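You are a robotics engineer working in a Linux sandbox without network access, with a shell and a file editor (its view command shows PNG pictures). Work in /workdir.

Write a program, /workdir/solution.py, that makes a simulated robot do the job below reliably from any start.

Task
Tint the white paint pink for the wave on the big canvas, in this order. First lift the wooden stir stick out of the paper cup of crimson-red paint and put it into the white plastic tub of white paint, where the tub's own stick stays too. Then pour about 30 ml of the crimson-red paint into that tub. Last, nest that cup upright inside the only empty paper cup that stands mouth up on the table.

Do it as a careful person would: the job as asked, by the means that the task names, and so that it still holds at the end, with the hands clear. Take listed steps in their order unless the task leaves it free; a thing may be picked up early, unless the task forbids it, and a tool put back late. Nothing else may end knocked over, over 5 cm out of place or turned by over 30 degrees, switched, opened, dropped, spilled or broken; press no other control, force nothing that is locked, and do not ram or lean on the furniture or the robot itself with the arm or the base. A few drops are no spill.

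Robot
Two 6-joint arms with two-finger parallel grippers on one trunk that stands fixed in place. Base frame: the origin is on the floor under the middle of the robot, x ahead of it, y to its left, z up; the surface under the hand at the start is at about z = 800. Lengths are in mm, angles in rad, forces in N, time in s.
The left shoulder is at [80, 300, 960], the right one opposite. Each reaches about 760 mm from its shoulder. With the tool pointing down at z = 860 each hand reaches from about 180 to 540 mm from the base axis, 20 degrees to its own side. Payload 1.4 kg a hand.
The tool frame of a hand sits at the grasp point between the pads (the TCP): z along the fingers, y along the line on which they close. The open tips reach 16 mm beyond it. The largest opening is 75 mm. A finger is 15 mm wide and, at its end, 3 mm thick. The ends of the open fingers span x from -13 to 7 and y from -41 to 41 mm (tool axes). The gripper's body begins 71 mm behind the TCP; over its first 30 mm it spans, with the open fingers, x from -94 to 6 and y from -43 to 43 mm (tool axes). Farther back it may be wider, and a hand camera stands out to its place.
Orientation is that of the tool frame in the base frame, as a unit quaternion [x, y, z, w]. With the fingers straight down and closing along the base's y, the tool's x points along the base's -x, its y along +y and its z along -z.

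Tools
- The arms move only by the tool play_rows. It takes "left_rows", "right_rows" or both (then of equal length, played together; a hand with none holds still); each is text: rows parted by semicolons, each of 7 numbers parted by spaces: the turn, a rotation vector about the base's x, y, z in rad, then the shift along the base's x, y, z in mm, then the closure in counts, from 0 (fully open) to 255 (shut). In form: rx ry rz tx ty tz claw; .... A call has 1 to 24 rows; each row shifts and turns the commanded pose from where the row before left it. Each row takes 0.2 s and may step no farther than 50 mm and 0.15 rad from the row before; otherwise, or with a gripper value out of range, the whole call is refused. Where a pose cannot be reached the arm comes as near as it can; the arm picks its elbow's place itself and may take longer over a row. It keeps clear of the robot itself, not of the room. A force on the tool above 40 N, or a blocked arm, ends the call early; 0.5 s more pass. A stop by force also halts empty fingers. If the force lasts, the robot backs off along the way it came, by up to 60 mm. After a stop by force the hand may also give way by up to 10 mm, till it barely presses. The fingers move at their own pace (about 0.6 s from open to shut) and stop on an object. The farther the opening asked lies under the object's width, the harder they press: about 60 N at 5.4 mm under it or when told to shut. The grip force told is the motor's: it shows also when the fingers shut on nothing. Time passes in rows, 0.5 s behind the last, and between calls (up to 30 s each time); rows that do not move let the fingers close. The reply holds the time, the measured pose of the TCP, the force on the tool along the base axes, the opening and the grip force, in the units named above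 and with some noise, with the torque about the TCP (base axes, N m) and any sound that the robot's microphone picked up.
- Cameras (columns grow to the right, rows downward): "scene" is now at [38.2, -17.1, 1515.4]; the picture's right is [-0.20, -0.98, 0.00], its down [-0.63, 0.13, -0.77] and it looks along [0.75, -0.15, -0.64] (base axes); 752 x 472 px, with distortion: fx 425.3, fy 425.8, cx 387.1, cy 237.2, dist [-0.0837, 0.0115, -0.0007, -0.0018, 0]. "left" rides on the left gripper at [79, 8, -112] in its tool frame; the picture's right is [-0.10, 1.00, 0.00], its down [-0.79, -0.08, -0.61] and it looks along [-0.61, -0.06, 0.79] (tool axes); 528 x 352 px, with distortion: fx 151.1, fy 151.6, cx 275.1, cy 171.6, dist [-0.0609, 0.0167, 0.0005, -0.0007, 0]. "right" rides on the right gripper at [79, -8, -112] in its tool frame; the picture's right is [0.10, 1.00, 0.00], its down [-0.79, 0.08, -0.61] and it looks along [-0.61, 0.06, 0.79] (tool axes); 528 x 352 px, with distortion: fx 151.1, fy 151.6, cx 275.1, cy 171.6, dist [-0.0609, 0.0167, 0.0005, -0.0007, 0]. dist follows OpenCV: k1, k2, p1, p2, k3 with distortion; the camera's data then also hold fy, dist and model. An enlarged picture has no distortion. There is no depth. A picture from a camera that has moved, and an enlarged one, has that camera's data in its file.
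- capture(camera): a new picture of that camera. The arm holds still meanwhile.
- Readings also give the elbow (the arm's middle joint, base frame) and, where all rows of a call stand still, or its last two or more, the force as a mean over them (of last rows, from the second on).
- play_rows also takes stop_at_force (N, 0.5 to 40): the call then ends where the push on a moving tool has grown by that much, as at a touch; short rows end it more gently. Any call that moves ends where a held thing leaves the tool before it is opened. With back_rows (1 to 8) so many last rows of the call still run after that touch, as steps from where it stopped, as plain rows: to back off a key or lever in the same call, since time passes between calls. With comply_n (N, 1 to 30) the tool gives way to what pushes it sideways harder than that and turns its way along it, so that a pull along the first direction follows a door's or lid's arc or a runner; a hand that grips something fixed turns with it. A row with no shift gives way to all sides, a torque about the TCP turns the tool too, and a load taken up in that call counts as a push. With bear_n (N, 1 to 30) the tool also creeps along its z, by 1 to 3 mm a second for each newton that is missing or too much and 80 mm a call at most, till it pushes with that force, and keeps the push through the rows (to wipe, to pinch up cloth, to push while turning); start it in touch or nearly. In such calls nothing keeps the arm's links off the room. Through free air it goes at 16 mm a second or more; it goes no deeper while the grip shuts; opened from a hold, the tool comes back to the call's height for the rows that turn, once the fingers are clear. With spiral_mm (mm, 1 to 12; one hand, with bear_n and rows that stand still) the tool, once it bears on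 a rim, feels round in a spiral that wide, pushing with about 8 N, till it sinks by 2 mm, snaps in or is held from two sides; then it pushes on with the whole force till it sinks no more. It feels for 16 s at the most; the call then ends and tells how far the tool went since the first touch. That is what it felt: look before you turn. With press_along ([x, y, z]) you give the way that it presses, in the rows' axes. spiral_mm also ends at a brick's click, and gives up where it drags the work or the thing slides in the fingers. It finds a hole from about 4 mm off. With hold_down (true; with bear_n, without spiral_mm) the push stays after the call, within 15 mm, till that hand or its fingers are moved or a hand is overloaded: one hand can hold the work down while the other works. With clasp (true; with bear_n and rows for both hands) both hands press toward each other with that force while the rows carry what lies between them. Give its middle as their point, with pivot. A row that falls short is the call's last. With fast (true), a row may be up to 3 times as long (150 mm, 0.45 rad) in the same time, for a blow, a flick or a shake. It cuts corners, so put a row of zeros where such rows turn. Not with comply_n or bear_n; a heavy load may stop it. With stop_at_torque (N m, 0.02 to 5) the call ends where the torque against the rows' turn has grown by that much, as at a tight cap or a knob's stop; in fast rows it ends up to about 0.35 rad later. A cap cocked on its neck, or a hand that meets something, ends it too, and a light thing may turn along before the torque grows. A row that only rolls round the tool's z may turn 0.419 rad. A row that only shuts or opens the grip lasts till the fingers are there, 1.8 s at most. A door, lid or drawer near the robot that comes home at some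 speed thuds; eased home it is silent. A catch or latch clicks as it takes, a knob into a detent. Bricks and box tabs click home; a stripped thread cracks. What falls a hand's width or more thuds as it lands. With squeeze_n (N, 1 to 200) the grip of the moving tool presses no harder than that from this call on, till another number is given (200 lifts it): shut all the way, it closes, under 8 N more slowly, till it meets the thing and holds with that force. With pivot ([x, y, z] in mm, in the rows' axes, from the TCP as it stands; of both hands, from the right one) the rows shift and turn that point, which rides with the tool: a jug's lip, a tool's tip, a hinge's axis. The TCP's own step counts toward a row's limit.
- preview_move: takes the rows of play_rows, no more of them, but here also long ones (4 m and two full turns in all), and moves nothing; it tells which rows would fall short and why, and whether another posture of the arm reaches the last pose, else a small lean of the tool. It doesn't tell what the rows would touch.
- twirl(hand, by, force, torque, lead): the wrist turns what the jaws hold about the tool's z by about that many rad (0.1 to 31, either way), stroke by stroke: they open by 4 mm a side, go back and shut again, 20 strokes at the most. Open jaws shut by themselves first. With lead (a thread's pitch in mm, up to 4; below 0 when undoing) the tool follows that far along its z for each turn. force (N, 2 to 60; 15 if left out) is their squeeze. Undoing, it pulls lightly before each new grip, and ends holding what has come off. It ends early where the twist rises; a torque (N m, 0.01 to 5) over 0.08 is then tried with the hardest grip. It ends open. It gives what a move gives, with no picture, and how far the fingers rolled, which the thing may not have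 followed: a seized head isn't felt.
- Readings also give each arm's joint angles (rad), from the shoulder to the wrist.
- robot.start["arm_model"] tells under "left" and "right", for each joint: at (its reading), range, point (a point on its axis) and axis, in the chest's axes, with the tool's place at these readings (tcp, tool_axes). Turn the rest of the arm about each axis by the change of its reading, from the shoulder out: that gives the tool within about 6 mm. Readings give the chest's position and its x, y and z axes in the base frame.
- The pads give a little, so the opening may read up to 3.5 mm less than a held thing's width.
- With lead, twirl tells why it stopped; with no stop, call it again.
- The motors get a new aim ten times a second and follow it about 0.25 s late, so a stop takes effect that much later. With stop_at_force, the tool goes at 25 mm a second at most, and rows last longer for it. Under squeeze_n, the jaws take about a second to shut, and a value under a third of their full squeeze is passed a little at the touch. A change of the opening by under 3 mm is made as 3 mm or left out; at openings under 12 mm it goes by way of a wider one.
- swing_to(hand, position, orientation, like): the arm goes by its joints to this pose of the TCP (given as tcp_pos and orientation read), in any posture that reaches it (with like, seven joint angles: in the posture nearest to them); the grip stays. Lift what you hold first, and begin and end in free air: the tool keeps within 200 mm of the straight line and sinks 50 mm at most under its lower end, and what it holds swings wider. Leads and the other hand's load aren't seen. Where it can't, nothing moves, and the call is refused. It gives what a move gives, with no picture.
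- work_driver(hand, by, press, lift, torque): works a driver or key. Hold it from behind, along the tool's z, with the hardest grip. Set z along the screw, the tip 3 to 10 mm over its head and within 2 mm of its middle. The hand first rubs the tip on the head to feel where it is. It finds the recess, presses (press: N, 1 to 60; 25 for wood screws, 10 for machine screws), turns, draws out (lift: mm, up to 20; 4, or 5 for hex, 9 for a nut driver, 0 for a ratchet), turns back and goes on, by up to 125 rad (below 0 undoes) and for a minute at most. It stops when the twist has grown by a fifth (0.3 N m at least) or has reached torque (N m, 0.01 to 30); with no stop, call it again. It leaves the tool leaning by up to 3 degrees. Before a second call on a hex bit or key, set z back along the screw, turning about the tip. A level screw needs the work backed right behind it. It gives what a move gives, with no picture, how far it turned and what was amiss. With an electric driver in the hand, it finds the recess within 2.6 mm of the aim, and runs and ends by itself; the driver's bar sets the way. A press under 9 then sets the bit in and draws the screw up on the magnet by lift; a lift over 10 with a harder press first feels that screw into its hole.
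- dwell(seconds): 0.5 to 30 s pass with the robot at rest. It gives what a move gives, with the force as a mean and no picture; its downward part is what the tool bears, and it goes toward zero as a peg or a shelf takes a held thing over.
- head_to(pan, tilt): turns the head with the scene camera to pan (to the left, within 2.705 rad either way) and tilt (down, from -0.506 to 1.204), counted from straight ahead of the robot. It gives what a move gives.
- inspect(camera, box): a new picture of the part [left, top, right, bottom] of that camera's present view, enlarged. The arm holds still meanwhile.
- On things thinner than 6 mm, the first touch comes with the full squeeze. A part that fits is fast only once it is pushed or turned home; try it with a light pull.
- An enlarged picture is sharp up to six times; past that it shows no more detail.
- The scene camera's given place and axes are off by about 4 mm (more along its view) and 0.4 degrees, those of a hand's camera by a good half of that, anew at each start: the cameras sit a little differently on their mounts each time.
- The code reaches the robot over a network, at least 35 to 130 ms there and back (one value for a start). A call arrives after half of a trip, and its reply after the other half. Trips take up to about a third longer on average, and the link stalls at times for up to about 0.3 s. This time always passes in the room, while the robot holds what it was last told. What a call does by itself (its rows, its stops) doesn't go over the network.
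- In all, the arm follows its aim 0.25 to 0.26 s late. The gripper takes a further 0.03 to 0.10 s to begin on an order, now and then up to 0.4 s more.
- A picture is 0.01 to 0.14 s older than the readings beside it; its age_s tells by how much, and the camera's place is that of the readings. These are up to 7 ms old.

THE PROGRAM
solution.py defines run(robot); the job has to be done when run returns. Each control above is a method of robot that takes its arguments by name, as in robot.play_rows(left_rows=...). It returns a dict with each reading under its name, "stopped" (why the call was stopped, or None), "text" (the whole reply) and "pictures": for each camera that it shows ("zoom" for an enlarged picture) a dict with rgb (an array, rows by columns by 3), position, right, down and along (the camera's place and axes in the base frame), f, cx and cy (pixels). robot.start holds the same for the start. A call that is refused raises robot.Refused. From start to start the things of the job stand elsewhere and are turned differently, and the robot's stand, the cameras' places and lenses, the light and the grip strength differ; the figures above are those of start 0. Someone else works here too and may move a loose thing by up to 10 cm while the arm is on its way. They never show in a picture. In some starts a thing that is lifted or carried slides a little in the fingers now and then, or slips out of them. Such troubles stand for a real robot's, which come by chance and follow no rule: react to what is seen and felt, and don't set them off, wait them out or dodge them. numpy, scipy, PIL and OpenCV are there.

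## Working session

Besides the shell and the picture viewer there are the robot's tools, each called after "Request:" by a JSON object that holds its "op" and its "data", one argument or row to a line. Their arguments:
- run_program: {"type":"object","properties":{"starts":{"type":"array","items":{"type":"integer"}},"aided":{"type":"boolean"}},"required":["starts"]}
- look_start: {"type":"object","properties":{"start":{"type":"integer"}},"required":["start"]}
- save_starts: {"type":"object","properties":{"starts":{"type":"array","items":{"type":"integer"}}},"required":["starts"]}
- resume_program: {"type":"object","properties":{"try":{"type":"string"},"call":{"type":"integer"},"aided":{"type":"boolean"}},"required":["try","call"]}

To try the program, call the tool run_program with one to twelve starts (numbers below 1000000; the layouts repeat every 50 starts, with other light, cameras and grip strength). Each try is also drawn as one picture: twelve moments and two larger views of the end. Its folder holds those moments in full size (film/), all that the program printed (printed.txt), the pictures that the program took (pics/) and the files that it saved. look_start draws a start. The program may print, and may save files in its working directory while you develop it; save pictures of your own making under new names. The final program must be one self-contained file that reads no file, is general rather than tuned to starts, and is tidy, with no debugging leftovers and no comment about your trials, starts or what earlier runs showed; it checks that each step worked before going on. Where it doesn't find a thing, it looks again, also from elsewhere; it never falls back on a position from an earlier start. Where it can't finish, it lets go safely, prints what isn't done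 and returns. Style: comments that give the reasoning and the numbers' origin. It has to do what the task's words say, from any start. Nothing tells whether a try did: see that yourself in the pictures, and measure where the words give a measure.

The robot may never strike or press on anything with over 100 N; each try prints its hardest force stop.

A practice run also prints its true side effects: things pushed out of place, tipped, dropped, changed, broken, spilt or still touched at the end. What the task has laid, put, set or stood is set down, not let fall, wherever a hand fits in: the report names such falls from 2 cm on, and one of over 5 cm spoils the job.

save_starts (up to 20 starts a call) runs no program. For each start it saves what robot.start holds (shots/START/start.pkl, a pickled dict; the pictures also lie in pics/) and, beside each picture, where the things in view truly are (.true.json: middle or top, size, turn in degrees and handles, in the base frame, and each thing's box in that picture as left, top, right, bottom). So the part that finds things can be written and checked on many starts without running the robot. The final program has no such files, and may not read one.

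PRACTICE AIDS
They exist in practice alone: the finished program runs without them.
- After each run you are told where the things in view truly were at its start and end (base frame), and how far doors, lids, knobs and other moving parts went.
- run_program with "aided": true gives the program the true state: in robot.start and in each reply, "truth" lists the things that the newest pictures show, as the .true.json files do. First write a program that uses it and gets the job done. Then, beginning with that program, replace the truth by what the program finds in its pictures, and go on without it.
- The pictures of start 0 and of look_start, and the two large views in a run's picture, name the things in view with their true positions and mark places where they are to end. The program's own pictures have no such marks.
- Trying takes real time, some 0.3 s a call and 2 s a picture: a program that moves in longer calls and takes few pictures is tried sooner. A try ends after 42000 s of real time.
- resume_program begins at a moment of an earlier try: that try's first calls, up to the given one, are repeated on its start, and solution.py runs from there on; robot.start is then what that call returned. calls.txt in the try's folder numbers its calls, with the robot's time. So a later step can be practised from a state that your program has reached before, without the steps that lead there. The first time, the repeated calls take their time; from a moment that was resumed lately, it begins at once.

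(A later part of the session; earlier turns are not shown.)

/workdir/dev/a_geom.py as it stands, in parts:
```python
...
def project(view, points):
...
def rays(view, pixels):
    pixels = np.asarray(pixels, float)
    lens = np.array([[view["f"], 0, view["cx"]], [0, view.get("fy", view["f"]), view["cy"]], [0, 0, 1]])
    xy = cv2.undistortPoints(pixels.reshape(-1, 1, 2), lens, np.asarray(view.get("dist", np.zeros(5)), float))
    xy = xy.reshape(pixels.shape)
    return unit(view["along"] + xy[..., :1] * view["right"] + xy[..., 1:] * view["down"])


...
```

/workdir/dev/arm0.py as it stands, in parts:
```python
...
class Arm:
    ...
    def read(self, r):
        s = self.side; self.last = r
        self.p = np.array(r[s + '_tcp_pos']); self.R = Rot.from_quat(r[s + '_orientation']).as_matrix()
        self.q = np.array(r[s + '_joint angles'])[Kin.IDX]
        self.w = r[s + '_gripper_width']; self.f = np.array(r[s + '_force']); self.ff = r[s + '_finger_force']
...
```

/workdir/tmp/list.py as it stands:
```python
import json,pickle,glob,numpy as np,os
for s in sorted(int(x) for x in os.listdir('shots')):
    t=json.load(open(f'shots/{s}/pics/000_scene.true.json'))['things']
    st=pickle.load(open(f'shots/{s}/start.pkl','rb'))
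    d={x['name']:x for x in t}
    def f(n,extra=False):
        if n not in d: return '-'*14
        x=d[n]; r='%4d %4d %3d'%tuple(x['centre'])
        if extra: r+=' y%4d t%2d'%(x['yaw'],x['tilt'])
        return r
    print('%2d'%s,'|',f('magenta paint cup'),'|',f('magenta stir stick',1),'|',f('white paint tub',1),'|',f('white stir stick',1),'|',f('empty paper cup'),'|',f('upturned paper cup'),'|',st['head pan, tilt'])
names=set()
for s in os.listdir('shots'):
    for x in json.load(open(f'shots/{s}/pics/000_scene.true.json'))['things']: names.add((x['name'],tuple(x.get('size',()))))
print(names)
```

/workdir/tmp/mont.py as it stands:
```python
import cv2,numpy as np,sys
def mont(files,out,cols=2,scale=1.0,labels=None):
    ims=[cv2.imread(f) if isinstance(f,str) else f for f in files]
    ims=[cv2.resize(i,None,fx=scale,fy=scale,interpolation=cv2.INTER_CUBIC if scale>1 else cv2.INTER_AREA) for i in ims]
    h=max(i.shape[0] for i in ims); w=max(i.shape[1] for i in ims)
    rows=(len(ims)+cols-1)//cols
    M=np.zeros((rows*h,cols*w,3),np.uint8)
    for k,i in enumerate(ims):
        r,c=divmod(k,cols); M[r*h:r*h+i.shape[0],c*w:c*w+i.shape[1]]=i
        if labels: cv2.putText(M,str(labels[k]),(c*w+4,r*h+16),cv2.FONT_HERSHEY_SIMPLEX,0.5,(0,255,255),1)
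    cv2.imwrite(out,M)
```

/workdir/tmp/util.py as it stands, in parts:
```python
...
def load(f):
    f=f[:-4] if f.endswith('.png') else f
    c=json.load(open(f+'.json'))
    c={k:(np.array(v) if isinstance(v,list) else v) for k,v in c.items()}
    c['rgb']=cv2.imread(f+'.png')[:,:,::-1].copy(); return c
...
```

```bash
cd /workdir; cat dev/c_space.py dev/d_arm.py dev/p5.py; cat tmp/util.py tmp/v.py
```

```text
# ---------------------------------------------------------------- keeping clear

def hand_balls(side, opening):
    """The hand as balls (x, y, z, radius) in its tool frame.

    The fingers are three-cornered plates: a straight edge on the camera's side, the other edge
    rising at 37 degrees, 3 mm thick at the tip and 23 mm at the root (side views of the hand).
    """
    balls = []
    for z in np.linspace(14, -68, 9):
        thick, top = 3 + 0.26 * (16 - z), (-3 - 0.75 * (16 - z) if z > -55 else -94)
        for x in np.linspace(5, top + 2, 2 + int((5 - top) / 25)):
            balls += [(x, way * (opening / 2 + y), z, 2) for way in (1, -1) for y in (1.5, thick - 1.5)]
    balls += [(x, y, z, 10) for x in (-4, -44, -84) for y in (-33, -11, 11, 33) for z in (-81, -91)]
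    balls += [(-44, 0, z, 30) for z in (-105, -125, -145)] + [(-44, 0, z, 40) for z in (-170, -205, -240)]
    y = 8 if side == "left" else -8
    balls += [(x, y, -122, 7) for x in range(-10, 80, 10)] + [(87, y, -122, 17)]     # stalk and camera
    return np.array(balls, float)


def to_rod(points, a, b):
    along = np.clip((points - a) @ (b - a) / np.dot(b - a, b - a), 0, 1)
    return np.linalg.norm(points - a - along[..., None] * (b - a), axis=-1)


def to_block(aside, above):
    """Distance to an upright block from how far a point is beside it and over its top."""
    return np.where((aside > 0) & (above > 0), np.hypot(aside, above), np.maximum(aside, above))


def to_pot(points, base, r0, r1, height, hollow=False):
    h = points[..., 2] - base[2]
    aside = np.linalg.norm(points[..., :2] - base[:2], axis=-1) - (r0 + (r1 - r0) * np.clip(h / height, 0, 1))
    return to_block(np.abs(aside + 2) - 2 if hollow else aside, h - height)


def clearance(obstacles, poses, balls):
    """For each pose, the least gap in mm between the balls carried by it and the obstacles."""
    p, axes = np.array([q[0] for q in poses]), np.array([q[1] for q in poses])
    points = p[:, None] + balls[:, :3] @ axes.transpose(0, 2, 1)
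    return (np.min([distance(points) for distance in obstacles], 0) - balls[:, 3]).min(1)


# ---------------------------------------------------------------- moving

class Trouble(Exception):
    """A step did not work as planned."""


class Arm:
    """One arm, moved in poses of the room.

    The motors' readings are some mm and degrees off the truth. `offset` and `twist` hold that
    error as the hand's camera last measured it, and every pose is converted through them.
    """

    def __init__(self, robot, side):
        self.robot, self.side = robot, side
        self.kinematics = Kinematics(robot.start, side)
        self.offset, self.twist = np.zeros(3), np.eye(3)
        self.lead, self.ways = (np.zeros(3), np.zeros(3)), np.zeros(6)
        self.claw = 0
        self.take(robot.start)
        self.command = self.read
        self.camera = robot.start["pictures"][side]
        self.camera_from = self.read
        self.mount = np.zeros(3)

    def take(self, reply):
        self.reply = reply
        self.read = (np.array(reply[self.side + "_tcp_pos"], float),
                     Rotation.from_quat(reply[self.side + "_orientation"]).as_matrix())
        self.width = reply[self.side + "_gripper_width"]

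    @property
    def pose(self):
        return self.read[0] + self.offset, self.twist @ self.read[1]

    def as_read(self, pose):
        return pose[0] - self.offset, self.twist.T @ pose[1]

    def slack(self, poses):
        return self.kinematics.slack([self.as_read(p) for p in poses])

    def against_friction(self, pose, before, after):
        """The command for a pose: each joint is led by its dead band, the way it has to go.

        The bands are 90 % of what back-and-forth moves show (rad); the shoulder's grows with the
        arm's reach. Led by more, a joint would overshoot.
        """
        self.ways = np.where(np.abs(after - before) > 0.001, np.sign(after - before), self.ways)
        reach = np.linalg.norm((pose[0] - self.kinematics.swivel)[:2])
        bands = np.array([3.3, 0.02 * reach, 8.5, 7.0, 5.0, 4.7]) * 1e-3
        plain, led = self.kinematics.place(after), self.kinematics.place(after + self.ways * bands)
        return (pose[0] + led[0] - plain[0] + self.lead[0], turn(self.lead[1]) @ led[1] @ plain[1].T @ pose[1])

    def play(self, commands, **options):
        rows, last = [], self.command
        for p, axes in commands:
            rows.append(" ".join("%.5f" % v for v in np.r_[turn_vector(axes @ last[1].T), p - last[0]])
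                        + " %d" % self.claw)
            last = p, axes
        reply = self.robot.play_rows(**{self.side + "_rows": "; ".join(rows)}, **options)
        self.take(reply)
        # After a stop or at the end of its reach the robot goes on from where the hand is.
        short = any("out of reach" in key for key in reply)
        self.command = self.read if reply["stopped"] or short else last
        if reply["stopped"]:
            raise Trouble(str(reply["stopped"]))

    def go(self, *poses, pace=35.0, **options):
        """Through the poses, easing in and out; pace is the longest row in mm (300 mm to 1 rad)."""
        knots = [self.read] + [self.as_read(p) for p in poses]
        lengths = [max(np.linalg.norm(b[0] - a[0]), 300 * np.linalg.norm(turn_vector(b[1] @ a[1].T)), 1e-6)
                   for a, b in zip(knots, knots[1:])]
        ends = np.r_[0, np.cumsum(lengths)]
        calls = int(np.ceil(ends[-1] / (17 * pace)))
        count = int(np.ceil(ends[-1] / calls / pace * 1.33)) + 1
        speeds = np.minimum(1, 4 * np.minimum(np.arange(count) + 0.5, count - 0.5 - np.arange(count)) / count)
        for call in range(calls):
            way = [self.read]
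            for s in (call + np.cumsum(speeds) / speeds.sum()) * ends[-1] / calls:
                i = min(np.searchsorted(ends, s, "right") - 1, len(lengths) - 1)
                way += between(knots[i], knots[i + 1], [(s - ends[i]) / lengths[i]])
            q = self.kinematics.solve(way)[0]
            self.play([self.against_friction(*step) for step in zip(way[1:], q, q[1:])], **options)

    def reach(self, *poses, within=1.5, tries=3, **options):
        """Goes there and makes up for what is left, mostly the sag under the load, by a lasting lead."""
        for _ in range(tries):
            self.go(*poses, **options)
            poses, goal = poses[-1:], self.as_read(poses[-1])
            miss, twist = goal[0] - self.read[0], turn_vector(goal[1] @ self.read[1].T)
            if np.linalg.norm(miss) < within and np.linalg.norm(twist) < 0.008 * within:
                break
            self.lead = np.clip(self.lead[0] + 0.8 * miss, -20, 20), np.clip(self.lead[1] + 0.8 * twist, -0.06, 0.06)
        return np.linalg.norm(miss)

    def grip(self, opening, **options):
        self.claw = int(round(255 * (1 - opening / 75)))
        self.play([self.command], **options)

    def placed(self, view):
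        """The view of this hand's camera, put where the camera truly is."""
        view = dict(view)
        view["position"] = self.pose[0] + self.twist @ (view["position"] - self.read[0]) + self.pose[1] @ self.mount
        for key in ("right", "down", "along"):
            view[key] = self.twist @ view[key]
        return view

    def look(self, point, radius):
        """An enlarged picture of the ball round a point of the room."""
        now = dict(self.camera)
        moved = self.read[1] @ self.camera_from[1].T
        now["position"] = self.read[0] + moved @ (now["position"] - self.camera_from[0])
        for key in ("right", "down", "along"):
            now[key] = moved @ now[key]
        return self.placed(enlarge(self.robot, self.side, self.placed(now), point, radius))

    def correct(self, seen, seen_axis, base):
        """Takes the readings' error from an upright thing that was seen elsewhere than it stands."""
        fix = turn_onto(seen_axis, UP)
        self.offset = self.offset + base + fix @ (self.pose[0] - seen) - self.pose[0]
        self.twist = fix @ self.twist


def enlarge(robot, camera, view, point, radius):
    look = unit(point - view["position"])
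    rim = project(view, ring(point, look, radius, 0.0, np.linspace(0, 2 * np.pi, 12), point + view["down"]))
    size = np.array(view["rgb"].shape[1::-1])
    low, high = np.clip(rim.min(0), 0, size - 24), np.clip(rim.max(0), 24, size)
    box = [int(v) for v in (*np.minimum(low, high - 24), *np.maximum(high, low + 24))]
    return dict(robot.inspect(camera=camera, box=box)["pictures"]["zoom"])
np.set_printoptions(suppress=True,precision=1,linewidth=200)
def run(robot):
    L=Arm(robot,'left'); R=Arm(robot,'right')
    R.look(R.pose[0]-10*R.pose[1][:,2],45)
    robot.head_to(pan=0.0,tilt=0.8)
    for a,s in((L,1),(R,-1)):
        a.go(shifted(a.pose,80*UP),(np.array([380,s*400,1040.]),tool_axes(rad(10*s),rad(45))))
    r=robot.capture(camera='scene'); t={t['name']:t for t in r['truth']}; sc=r['pictures']['scene']
    import json; json.dump(t,open('truth.json','w'))
    foot=lambda n:np.array([*t[n]['centre'][:2],800.])
    enlarge(robot,'scene',sc,foot('magenta paint cup')+55*UP,68)
    enlarge(robot,'scene',sc,foot('white paint tub')+65*UP,85)
    enlarge(robot,'scene',sc,foot('empty paper cup')+55*UP,68)
    enlarge(robot,'scene',sc,foot('magenta paint cup')+50*UP,220)
    L.look(L.pose[0]-10*L.pose[1][:,2],45)
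    rng=np.random.default_rng(2); G=(np.array([660,20,990.]),tool_axes(rad(-15),rad(22))); out=[]
    L.reach(G,within=2)
    for k in range(10):
        P=shifted(G,rng.uniform(-1,1,3)*(25 if k%2 else 6)); e=[]
        for j in range(3):
            m=L.reach(P,tries=1,pace=10); e.append('%.1f'%m)
            if m<1.5: break
        out.append('>'.join(e))
    print(' '.join(out))
import json,cv2,numpy as np,sys,glob,pickle
sys.path.insert(0,'/workdir/tmp'); sys.path.insert(0,'/workdir/dev')
from mont import mont
def load(f):
    f=f[:-4] if f.endswith('.png') else f
    c=json.load(open(f+'.json'))
    c={k:(np.array(v) if isinstance(v,list) else v) for k,v in c.items()}
    c['rgb']=cv2.imread(f+'.png')[:,:,::-1].copy(); return c
def bgr(c,g=1.0): return (255*(c['rgb'][:,:,::-1]/255.)**g).astype('uint8').copy()
def dots(im,uv,col=(0,255,0),s=1,r=1):
    for u,v in np.reshape(uv,(-1,2)):
        if np.isfinite(u) and abs(u)<1e4 and abs(v)<1e4: cv2.circle(im,(int(round(((u+.5)*s-.5)*16)),int(round(((v+.5)*s-.5)*16))),int(r*16),col,-1,cv2.LINE_AA,4)
from util import *
import re
run=glob.glob('runs/%03d_*'%int(sys.argv[1]))[0]; cols=int(sys.argv[2]); sc=float(sys.argv[3]); ims=[]
for n in sys.argv[4:]:
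    if '/' in n: r,n=n.split('/'); run=glob.glob('runs/%03d_*'%int(r))[0]
    f=glob.glob(f'{run}/pics/{int(n):03d}_*.png')[0]; im=cv2.imread(f)
    if im.shape[1]==528: im=im[::-1,::-1].copy()
    ims.append(cv2.resize(im,(528,int(528*im.shape[0]/im.shape[1])),interpolation=cv2.INTER_AREA) if sc<=1 else im)
mont(ims,'tmp/m.png',cols,sc if sc<=1 else sc-1 if sc>=2 else 1,sys.argv[4:])
```

```bash
cd /workdir; ls runs/009_start1 runs/009_start1/pics; cat tmp/mont.py; python3 tmp/list.py | head -45
```

```text
runs/009_start1:
calls.txt
film
film.png
pics
printed.txt
solution.py
truth.json

runs/009_start1/pics:
000_left.json
000_left.png
000_right.json
000_right.png
000_scene.json
000_scene.png
001_zoom.json
001_zoom.png
006_scene.json
006_scene.png
007_zoom.json
007_zoom.png
008_zoom.json
008_zoom.png
009_zoom.json
009_zoom.png
010_zoom.json
010_zoom.png
011_zoom.json
011_zoom.png
import cv2,numpy as np,sys
def mont(files,out,cols=2,scale=1.0,labels=None):
    ims=[cv2.imread(f) if isinstance(f,str) else f for f in files]
    ims=[cv2.resize(i,None,fx=scale,fy=scale,interpolation=cv2.INTER_CUBIC if scale>1 else cv2.INTER_AREA) for i in ims]
    h=max(i.shape[0] for i in ims); w=max(i.shape[1] for i in ims)
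    rows=(len(ims)+cols-1)//cols
    M=np.zeros((rows*h,cols*w,3),np.uint8)
    for k,i in enumerate(ims):
        r,c=divmod(k,cols); M[r*h:r*h+i.shape[0],c*w:c*w+i.shape[1]]=i
        if labels: cv2.putText(M,str(labels[k]),(c*w+4,r*h+16),cv2.FONT_HERSHEY_SIMPLEX,0.5,(0,255,255),1)
    cv2.imwrite(out,M)
 0 |  693 -123 839 |  675 -112 867 y 148 t55 |  510 -185 854 y  90 t 0 |  507 -176 861 y 109 t49 |  768   27 839 |  654 -228 839 | [-0.201, 0.698]
 1 |  693  -73 839 |  675  -62 867 y 148 t55 |  510 -135 854 y  90 t 0 |  507 -126 861 y 109 t49 |  753  132 839 |  654 -178 839 | [0.227, 0.86]
 2 |  693 -123 839 |  675 -112 867 y 148 t55 |  510 -185 854 y  90 t 0 |  507 -176 861 y 109 t49 |  715   88 839 |  654 -228 839 | [-0.056, 0.983]
 3 |  643 -123 839 |  625 -112 867 y 148 t55 |  460 -185 854 y  90 t 0 |  457 -176 861 y 109 t49 |  759   79 839 |  604 -228 839 | [-0.017, 0.955]
 4 |  643  -73 839 |  625  -62 867 y 148 t55 |  460 -135 854 y  90 t 0 |  457 -126 861 y 109 t49 |  731  101 839 |  604 -178 839 | [-0.232, 1.004]
 5 |  693  -23 839 |  675  -12 867 y 148 t55 |  510  -85 854 y  90 t 0 |  507  -76 861 y 109 t49 |  683  118 839 |  654 -128 839 | [0.307, 0.859]
 6 |  643  -73 839 |  625  -62 867 y 148 t55 |  460 -135 854 y  90 t 0 |  457 -126 861 y 109 t49 |  668  131 839 |  604 -178 839 | [0.204, 0.834]
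 7 |  643  -73 839 |  625  -62 867 y 148 t55 |  460 -135 854 y  90 t 0 |  457 -126 861 y 109 t49 |  720  124 839 |  604 -178 839 | [-0.222, 0.855]
 8 |  593  -73 839 |  575  -62 867 y 148 t55 |  410 -135 854 y  90 t 0 |  407 -126 861 y 109 t49 |  684  125 839 |  554 -722 839 | [0.056, 0.918]
 9 |  693  -73 839 |  675  -62 867 y 148 t55 |  510 -135 854 y  90 t 0 |  507 -126 861 y 109 t49 |  617  143 839 |  654 -178 839 | [0.271, 0.97]
10 |  693  -73 839 |  675  -62 867 y 148 t55 |  510 -135 854 y  90 t 0 |  507 -126 861 y 109 t49 |  801  110 839 |  654 -178 839 | [0.262, 0.71]
11 |  693  -73 839 |  675  -62 867 y 148 t55 |  510 -135 854 y  90 t 0 |  507 -126 861 y 109 t49 |  706   74 839 |  654 -178 839 | [-0.382, 0.995]
12 |  593  -73 839 |  575  -62 867 y 148 t55 |  410 -135 854 y  90 t 0 |  407 -126 861 y 109 t49 |  723  106 839 |  554 -178 839 | [0.152, 0.806]
13 |  693  -73 839 |  675  -62 867 y 148 t55 |  510 -135 854 y  90 t 0 |  507 -126 861 y 109 t49 |  734   90 839 |  654 -178 839 | [0.141, 0.88]
14 |  643  -73 839 |  625  -62 867 y 148 t55 |  460 -135 854 y  90 t 0 |  457 -126 861 y 109 t49 |  720   80 839 |  604 -178 839 | [-0.501, 0.731]
15 |  693 -123 839 |  675 -112 867 y 148 t55 |  510 -185 854 y  90 t 0 |  507 -176 861 y 109 t49 |  779   58 839 |  654 -228 839 | [-0.309, 0.833]
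16 |  643  -73 839 |  625  -62 867 y 148 t55 |  460 -135 854 y  90 t 0 |  457 -126 861 y 109 t49 |  643  109 839 |  604 -178 839 | [0.225, 1.011]
17 |  593  -73 839 |  575  -62 867 y 148 t55 |  410 -135 854 y  90 t 0 |  407 -126 861 y 109 t49 |  653  113 839 |  554 -178 839 | [0.3, 1.025]
18 |  593  -73 839 |  575  -62 867 y 148 t55 |  410 -135 854 y  90 t 0 |  407 -126 861 y 109 t49 |  674   94 839 |  554 -722 839 | [-0.15, 1.042]
19 |  693  -73 839 |  675  -62 867 y 148 t55 |  510 -135 854 y  90 t 0 |  507 -126 861 y 109 t49 |  686  134 839 |  654 -178 839 | [-0.265, 1.033]
20 |  743  -73 839 |  725  -62 867 y 148 t55 |  560 -135 854 y  90 t 0 |  557 -126 861 y 109 t49 |  770  107 839 |  704 -178 839 | [0.202, 0.857]
21 |  693  -73 839 |  675  -62 867 y 148 t55 |  510 -135 854 y  90 t 0 |  507 -126 861 y 109 t49 |  722   93 839 |  654 -178 839 | [-0.11, 0.824]
22 |  643  -23 839 |  625  -12 867 y 148 t55 |  460  -85 854 y  90 t 0 |  457  -76 861 y 109 t49 |  740  143 839 |  604 -672 839 | [-0.131, 0.836]
23 |  593  -73 839 |  575  -62 867 y 148 t55 |  410 -135 854 y  90 t 0 |  407 -126 861 y 109 t49 |  694   92 839 |  554 -178 839 | [0.017, 0.997]
24 |  693  -73 839 |  675  -62 867 y 148 t55 |  510 -135 854 y  90 t 0 |  507 -126 861 y 109 t49 |  725   94 839 |  654 -178 839 | [-0.445, 0.798]
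25 |  593  -73 839 |  575  -62 867 y 148 t55 |  410 -135 854 y  90 t 0 |  407 -126 861 y 109 t49 |  663   80 839 |  554 -722 839 | [-0.279, 0.883]
26 |  643  -73 839 |  625  -62 867 y 148 t55 |  460 -135 854 y  90 t 0 |  457 -126 861 y 109 t49 |  619   58 839 |  604 -178 839 | [-0.166, 0.74]
27 |  643  -23 839 |  625  -12 867 y 148 t55 |  460  -85 854 y  90 t 0 |  457  -76 861 y 109 t49 |  663  179 839 |  604 -672 839 | [-0.119, 0.909]
28 |  643  -23 839 |  625  -12 867 y 148 t55 |  460  -85 854 y  90 t 0 |  457  -76 861 y 109 t49 |  709  141 839 |  604 -672 839 | [0.234, 0.932]
29 |  693 -123 839 |  675 -112 867 y 148 t55 |  510 -185 854 y  90 t 0 |  507 -176 861 y 109 t49 |  766   92 839 |  654 -228 839 | [-0.065, 0.826]
30 |  643  -23 839 |  625  -12 867 y 148 t55 |  460  -85 854 y  90 t 0 |  457  -76 861 y 109 t49 |  621  126 839 |  604 -672 839 | [0.309, 1.087]
31 |  643  -23 839 |  625  -12 867 y 148 t55 |  460  -85 854 y  90 t 0 |  457  -76 861 y 109 t49 |  628  113 839 |  604 -672 839 | [0.347, 1.061]
32 |  593  -73 839 |  575  -62 867 y 148 t55 |  410 -135 854 y  90 t 0 |  407 -126 861 y 109 t49 |  710   87 839 |  554 -178 839 | [-0.079, 0.901]
33 |  743  -73 839 |  725  -62 867 y 148 t55 |  560 -135 854 y  90 t 0 |  557 -126 861 y 109 t49 |  737   63 839 |  704 -178 839 | [-0.361, 1.009]
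34 |  643  -23 839 |  625  -12 867 y 148 t55 |  460  -85 854 y  90 t 0 |  457  -76 861 y 109 t49 |  699  190 839 |  604 -672 839 | [0.257, 0.869]
35 |  693  -73 839 |  675  -62 867 y 148 t55 |  510 -135 854 y  90 t 0 |  507 -126 861 y 109 t49 |  698   91 839 |  654 -178 839 | [-0.119, 0.696]
36 |  643  -73 839 |  625  -62 867 y 148 t55 |  460 -135 854 y  90 t 0 |  457 -126 861 y 109 t49 |  691   99 839 |  604 -178 839 | [0.201, 0.829]
37 |  693  -23 839 |  675  -12 867 y 148 t55 |  510  -85 854 y  90 t 0 |  507  -76 861 y 109 t49 |  805  137 839 |  654 -128 839 | [0.232, 0.911]
38 |  693  -23 839 |  675  -12 867 y 148 t55 |  510  -85 854 y  90 t 0 |  507  -76 861 y 109 t49 |  811  124 839 |  654 -128 839 | [0.222, 0.726]
39 |  593  -73 839 |  575  -62 867 y 148 t55 |  410 -135 854 y  90 t 0 |  407 -126 861 y 109 t49 |  668  123 839 |  554 -178 839 | [-0.113, 1.04]
{('upturned paper cup', (70.0, 69.0, 78.0)), ('empty paper cup', (70.0, 69.0, 78.0)), ('white stir stick', (150.0, 15.0, 2.0)), ('blue stir stick', (150.0, 15.0, 2.0)), ('magenta paint cup', (70.0, 69.0, 78.0)), ('white paint tub', (110.0, 107.0, 108.0)), ('large wet canvas', (610.0, 457.0, 30.0)), ('airbrush', (182.0, 93.0, 28.0)), ('magenta stir stick', (150.0, 15.0, 2.0)), ('blue paint cup', (70.0, 69.0, 78.0)), ('airbrush trigger', ())}
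```

```bash
cd /workdir; python3 - <<'E'
import sys; sys.path.insert(0,'tmp')
from util import *
mont([f'runs/009_start{s}/pics/006_scene.png' for s in (1,8,20,30,38,33)],'tmp/m.png',2,1.0,[1,8,20,30,38,33])
E
```

```text
(no output)
```

View /workdir/tmp/m.png

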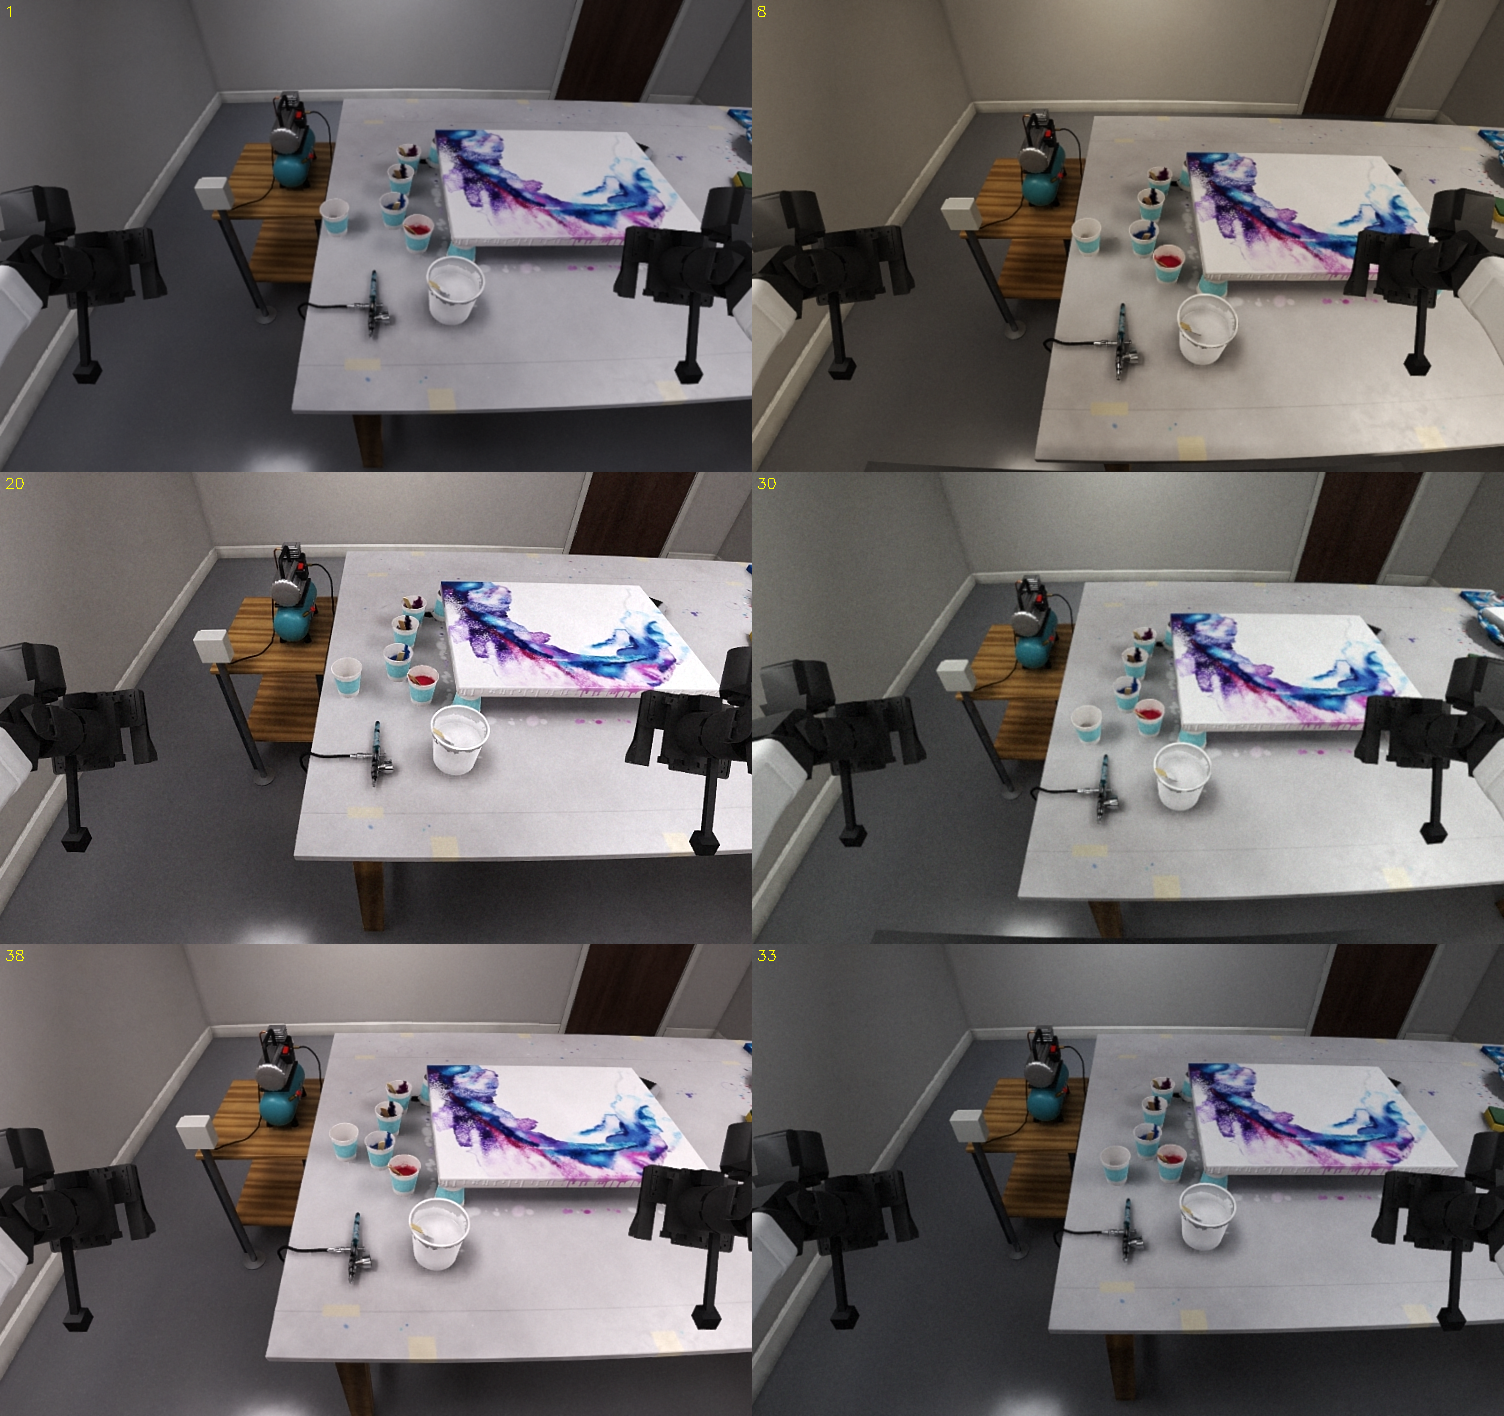

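```bash
cd /workdir; python3 - <<'E'
import sys; sys.path.insert(0,'tmp')
from util import *
S=(1,8,14,20,30,38,15,26,33,37)
mont([cv2.imread(f'runs/009_start{s}/pics/007_zoom.png')[:,120:640] for s in S],'tmp/m.png',4,0.75,S)
mont([cv2.imread(f'runs/009_start{s}/pics/008_zoom.png')[:,120:640] for s in S],'tmp/m2.png',4,0.75,S)
E
```

```text
(no output)
```

View /workdir/tmp/m.png

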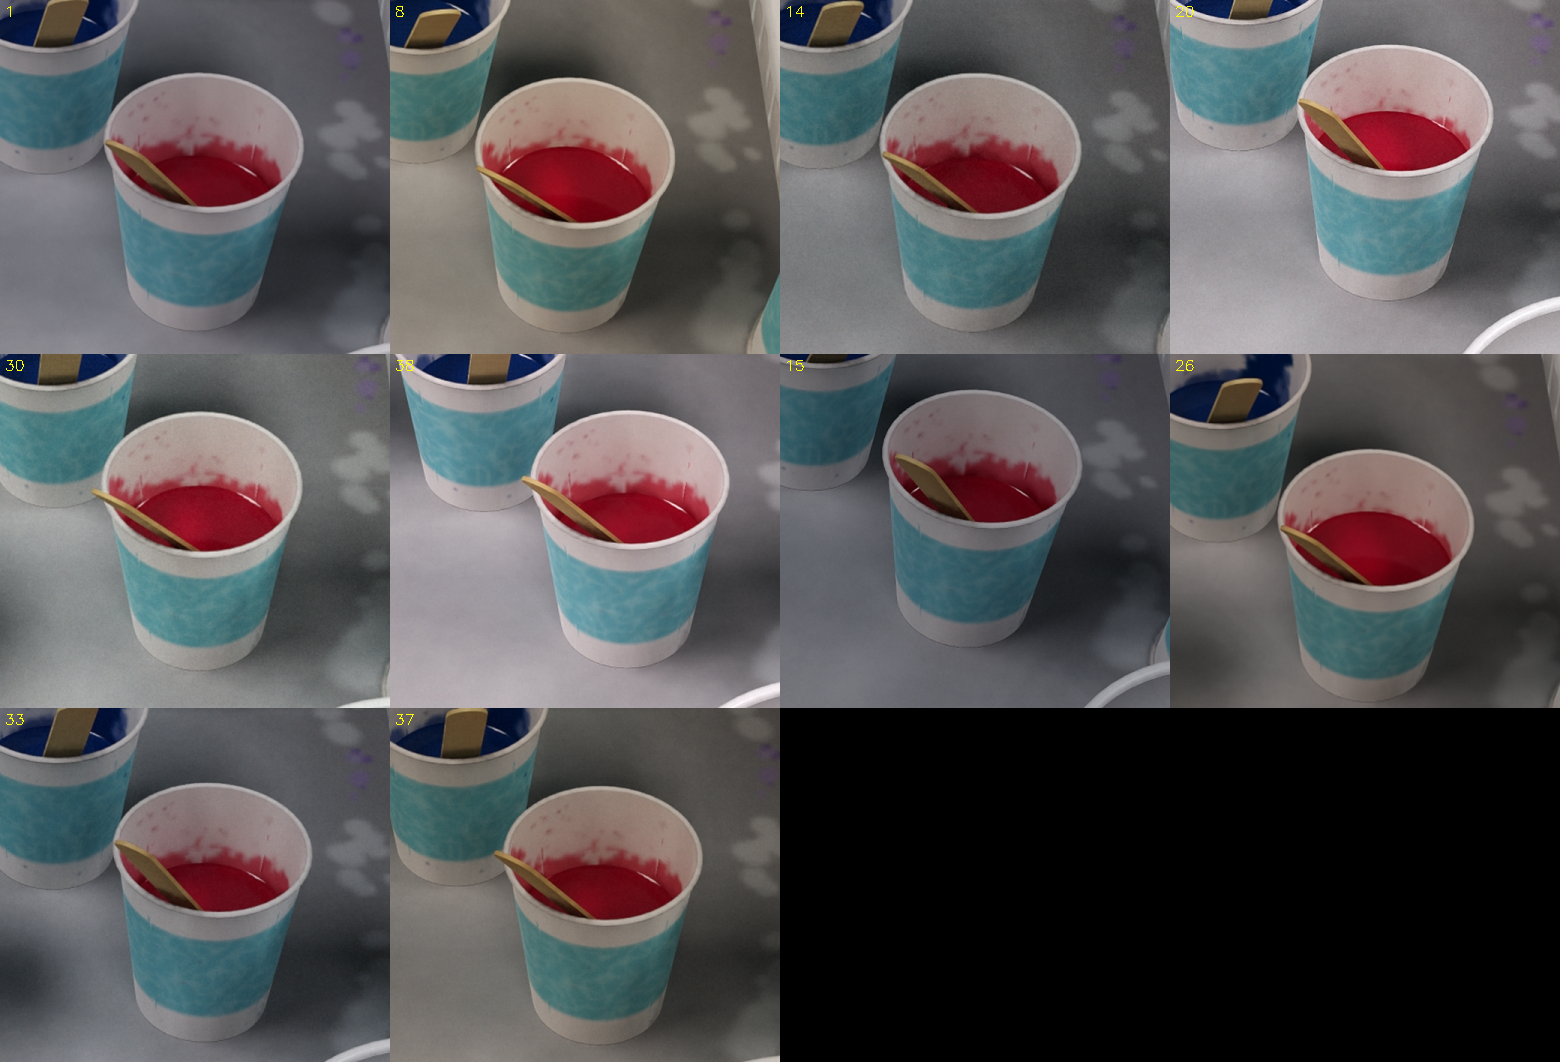

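View /workdir/tmp/m2.png

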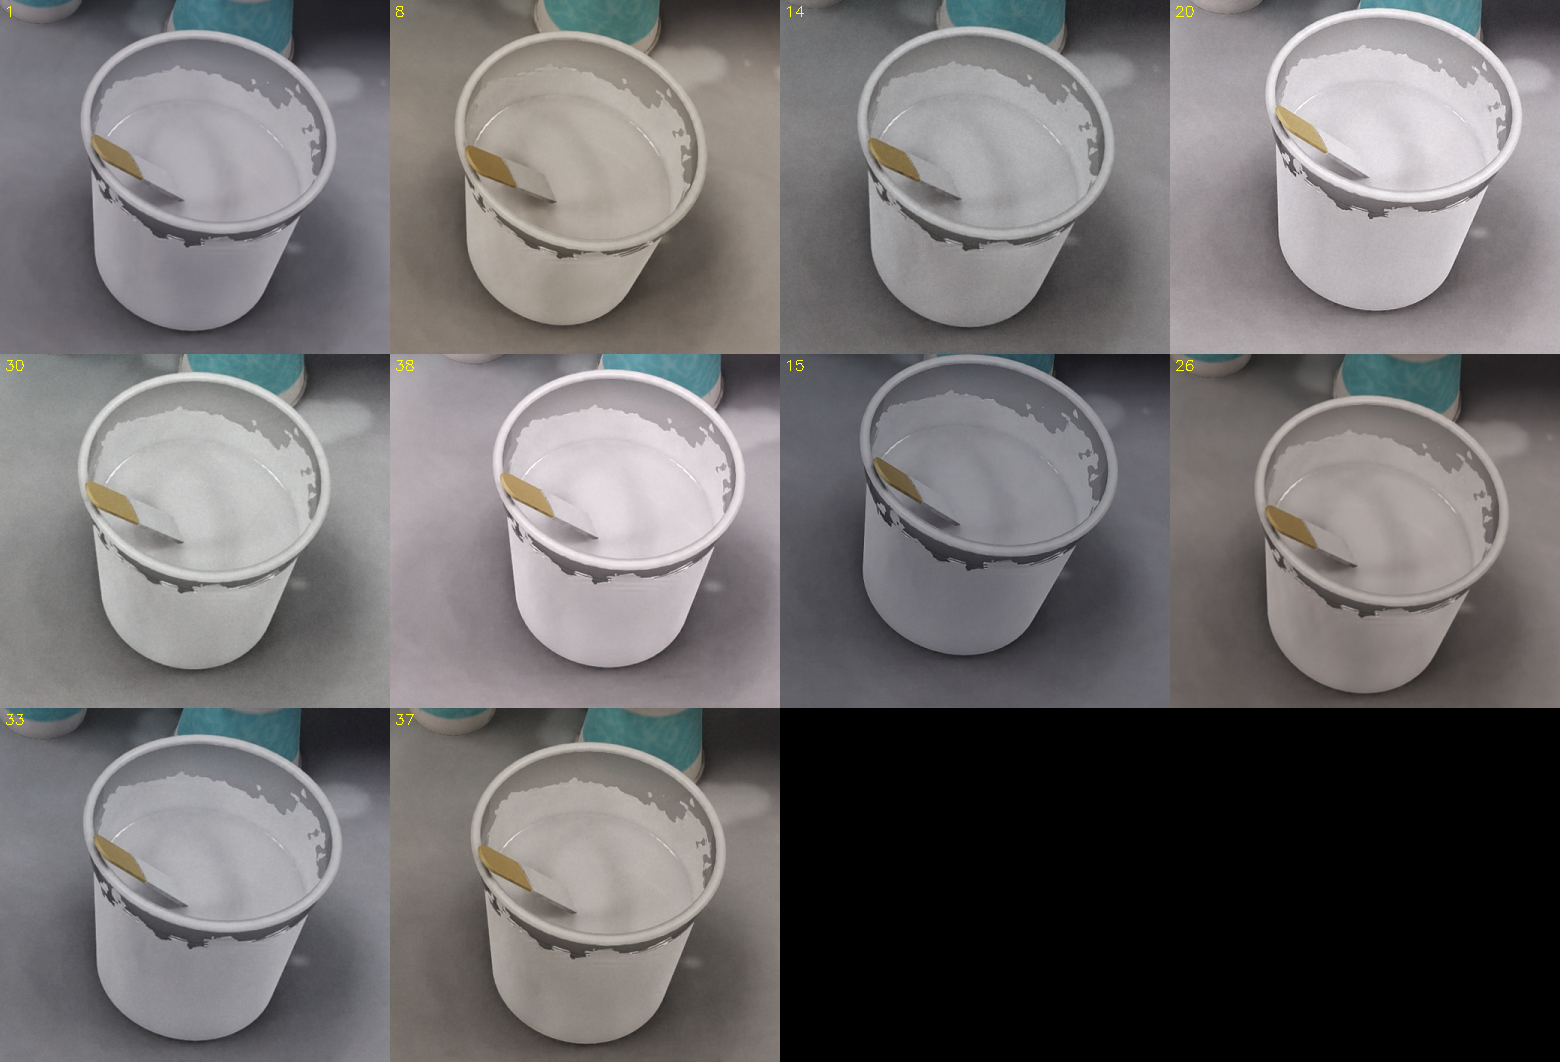

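```bash
cd /workdir; python3 - <<'E'
import sys; sys.path.insert(0,'tmp')
from util import *
S=(1,20,30)
mont([f'runs/009_start{s}/pics/{n}_zoom.png' for n in ('001','011') for s in S],'tmp/m.png',3,1.0,S+S)
mont([f'runs/009_start{s}/pics/010_zoom.png' for s in (20,15)],'tmp/m2.png',2,1.0)
E
cat runs/009_start1/pics/001_zoom.json; cat runs/009_start1/truth.json | head -c 2500
```

```text
{"position": [318.4, -307.9, 996.0], "right": [-0.1058, 0.9944, -0.0056], "down": [0.7852, 0.0871, 0.613], "along": [0.6101, 0.0604, -0.79], "f": 514.2, "cx": 264.1, "cy": 170.4, "age_s": 0.02}{"magenta stir stick": {"name": "magenta stir stick", "centre": [675.0, -62.0, 867.0], "size": [150.0, 15.0, 2.0], "yaw": 148.0, "tilt": 55, "foot_top_z": [805.0, 928.0]}, "white paint tub": {"name": "white paint tub", "centre": [510.0, -135.0, 854.0], "size": [110.0, 107.0, 108.0], "yaw": 90.0, "tilt": 0, "foot_top_z": [800.0, 908.0]}, "magenta paint cup": {"name": "magenta paint cup", "centre": [693.0, -73.0, 839.0], "size": [70.0, 69.0, 78.0], "yaw": 90.0, "tilt": 0, "foot_top_z": [800.0, 878.0]}, "empty paper cup": {"name": "empty paper cup", "centre": [753.0, 132.0, 839.0], "size": [70.0, 69.0, 78.0], "yaw": -169.0, "tilt": 0, "foot_top_z": [800.0, 878.0]}, "white stir stick": {"name": "white stir stick", "centre": [507.0, -126.0, 861.0], "size": [150.0, 15.0, 2.0], "yaw": 109.0, "tilt": 49, "foot_top_z": [804.0, 919.0]}, "upturned paper cup": {"name": "upturned paper cup", "centre": [654.0, -178.0, 839.0], "size": [70.0, 69.0, 78.0], "yaw": -50.0, "tilt": 180, "foot_top_z": [800.0, 878.0]}, "airbrush": {"name": "airbrush", "centre": [522.0, 42.0, 808.0], "size": [182.0, 93.0, 28.0], "yaw": 179.0, "tilt": 5, "foot_top_z": [787.0, 830.0]}}
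```

View /workdir/tmp/m.png

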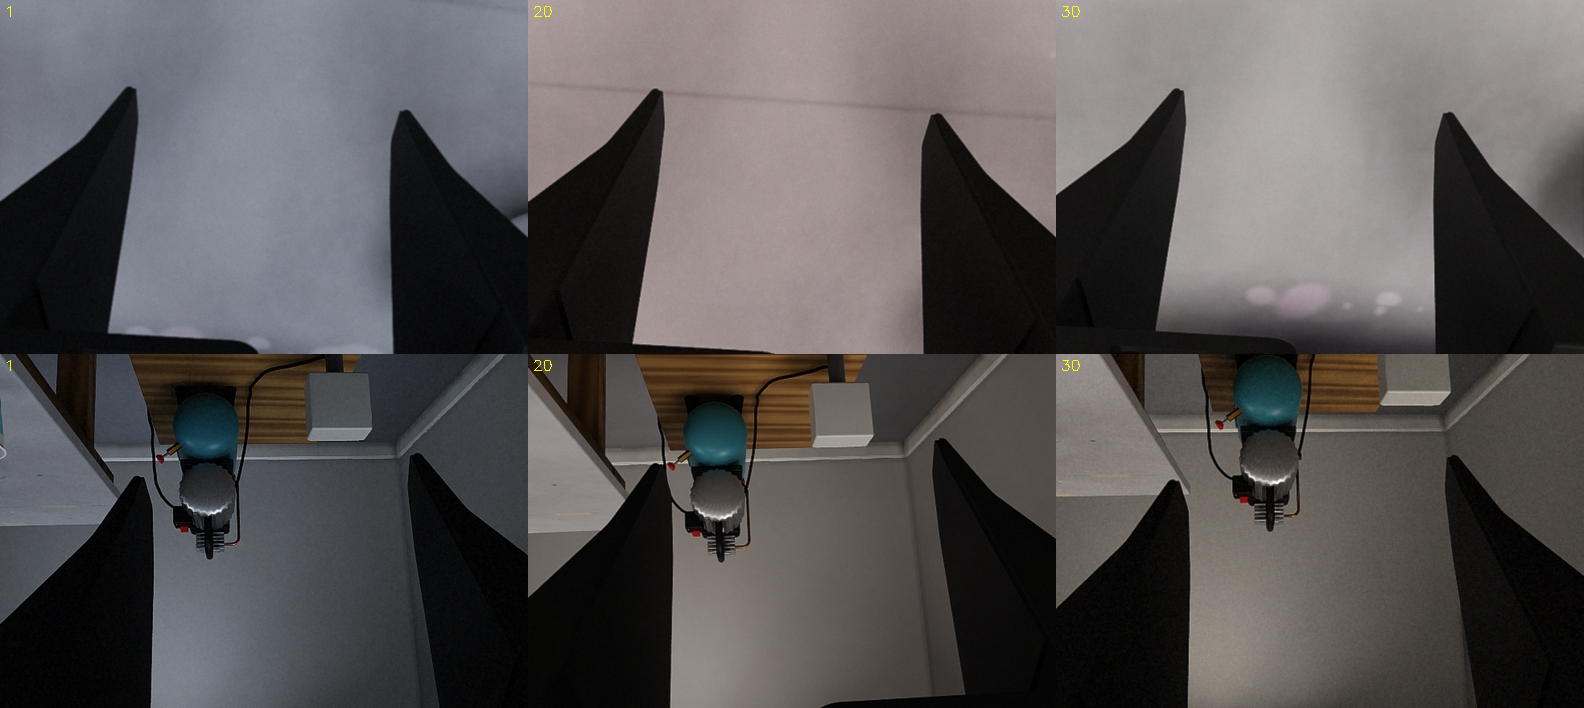

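View /workdir/tmp/m2.png

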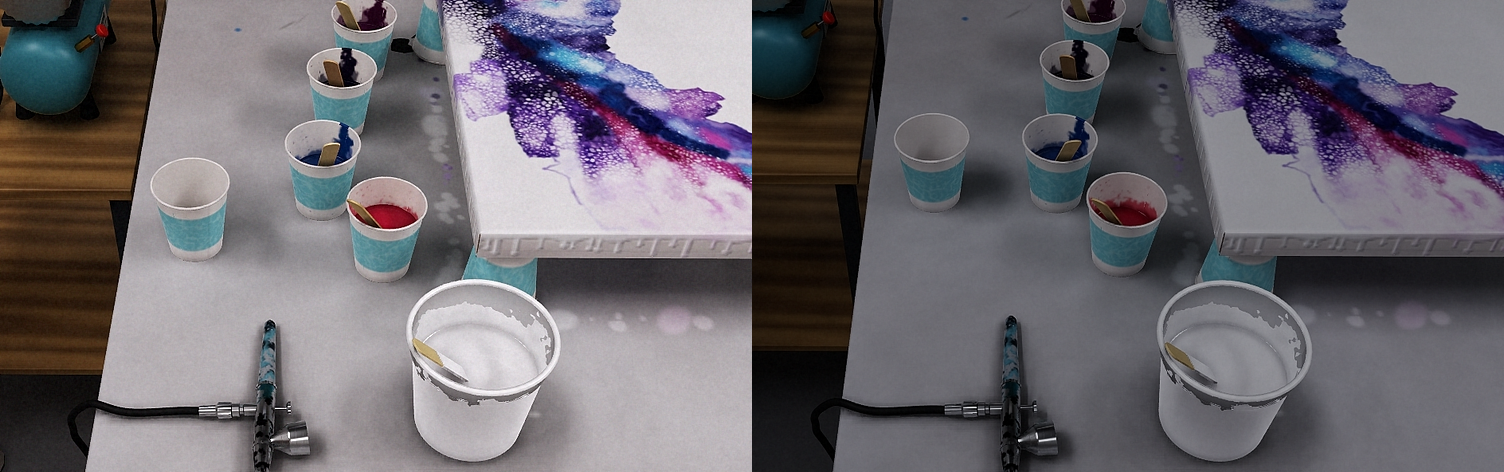

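```bash
cd /workdir; head -20 runs/009_start1/calls.txt | cut -c1-200; cat > tmp/tips.py <<'E'
from util import *
exec(open('dev/a_geom.py').read()); exec(open('dev/b_vision.py').read())
np.set_printoptions(suppress=True,precision=2,linewidth=200)
S=(1,8,14,20,30,38,15,26,33,37)
for n,sy in (('001',-1),('011',1)):
  out=[]
  for s in S:
    v=load(f'runs/009_start{s}/pics/{n}_zoom.png')
    st=pickle.load(open(f'shots/{s}/start.pkl','rb'))
    side='right' if sy<0 else 'left'
    c=st['pictures'][side]; R=Rotation.from_quat(st[side+'_orientation']).as_matrix(); p=np.array(st[side+'_tcp_pos'])
    cam=dict(v); cam['position']=R.T@(np.array(c['position'])-p)
    # the zoom's axes relative to the camera's are the same
    for k in('right','down','along'): cam[k]=R.T@np.array(c[k])
    g=cv2.GaussianBlur(v['rgb'].astype('float32').mean(2),(0,0),1)
    res=[]
    for w in (1,-1):
        u=project(cam,np.array([0,w*39,16.]))
        x0,y0=int(u[0]),int(u[1]); P=g[y0-25:y0+30,x0-25:x0+25]
        th=(np.percentile(P,5)+np.percentile(P,50))/2
        m=(P<th).astype('uint8'); nn,lab=cv2.connectedComponents(m); k=np.bincount(lab[-1][lab[-1]>0]).argmax()
        yy,xx=np.nonzero(lab==k); top=yy.min(); sel=yy<=top+3
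        t=np.array([xx[sel].mean()+x0-25,top+y0-25.]); d=rays(cam,t)
        res.append(cam['position']+d*(16-cam['position'][2])/d[2])
    out.append(np.r_[np.mean(res,0)[:2],(res[0]-res[1])[:2]]); print(side,s,cam['position'],cam['along'],out[-1])
  print(np.mean(out,0),np.std(out,0))
E
python3 tmp/tips.py
```

```text
1 0.1 s inspect
2 1.3 s head_to
3 4.6 s play_rows
4 8.0 s play_rows
5 8.1 s capture
6 8.1 s inspect
7 8.2 s inspect
8 8.3 s inspect
9 8.3 s inspect
10 8.4 s inspect
11 13.0 s play_rows
12 13.9 s play_rows
13 14.9 s play_rows
14 15.9 s play_rows
15 17.1 s play_rows
16 18.0 s play_rows
17 19.4 s play_rows
18 20.9 s play_rows
19 21.9 s play_rows
20 23.0 s play_rows
right 1 [  79.04   -8.34 -111.51] [-0.61  0.06  0.79] [ 6.55  0.36  0.2  78.47]
right 8 [  79.43   -8.22 -111.66] [-0.61  0.06  0.79] [ 6.12  0.39 -0.19 76.59]
right 14 [  79.46   -7.6  -111.32] [-0.61  0.06  0.79] [ 7.11 -1.7  -0.5  78.23]
right 20 [  78.84   -7.54 -111.36] [-0.61  0.06  0.79] [ 6.54  0.95  0.06 79.93]
right 30 [  79.58   -7.57 -111.52] [-0.61  0.06  0.79] [ 5.79 -2.62 -0.64 77.51]
right 38 [  79.36   -7.13 -111.36] [-0.61  0.06  0.79] [ 3.69  2.8   0.75 76.62]
right 15 [  78.98   -7.43 -111.9 ] [-0.61  0.06  0.79] [ 7.59  1.9   0.39 77.29]
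right 26 [  79.53   -7.25 -111.69] [-0.61  0.06  0.79] [ 6.51 -0.2   0.09 77.75]
right 33 [  78.85   -7.48 -111.51] [-0.61  0.06  0.79] [ 6.64 -0.23  0.06 78.72]
right 37 [  80.18   -7.79 -111.7 ] [-0.61  0.06  0.79] [ 6.    0.04 -0.4  81.52]
[ 6.25  0.17 -0.02 78.26] [0.99 1.49 0.4  1.44]
left 1 [  79.68    8.69 -112.23] [-0.61 -0.06  0.79] [ 2.96  2.45 -0.37 79.99]
left 8 [  79.04    8.42 -112.39] [-0.61 -0.06  0.79] [ 2.81 -0.57 -0.16 79.26]
left 14 [  80.3     8.15 -112.4 ] [-0.61 -0.06  0.79] [ 7.02  0.94  0.98 78.79]
left 20 [  80.73    8.05 -112.5 ] [-0.61 -0.06  0.79] [ 7.    1.28  0.76 80.07]
left 30 [  79.55    7.3  -112.16] [-0.61 -0.06  0.79] [ 2.25 -2.5   0.41 80.9 ]
left 38 [  79.9     6.93 -112.49] [-0.61 -0.06  0.79] [ 8.23 -0.2   0.01 79.53]
left 15 [  80.47    7.22 -112.45] [-0.61 -0.06  0.79] [ 5.52 -0.05 -0.   77.98]
left 26 [  79.03    7.04 -112.32] [-0.61 -0.06  0.79] [ 4.27 -1.08  0.2  77.35]
left 33 [  80.83    7.85 -112.26] [-0.61 -0.06  0.79] [ 5.65  1.87  0.64 78.02]
left 37 [  78.24    7.49 -112.39] [-0.61 -0.06  0.79] [ 2.17  0.3   0.34 79.62]
[ 4.79  0.24  0.28 79.15] [2.09 1.39 0.41 1.05]
```

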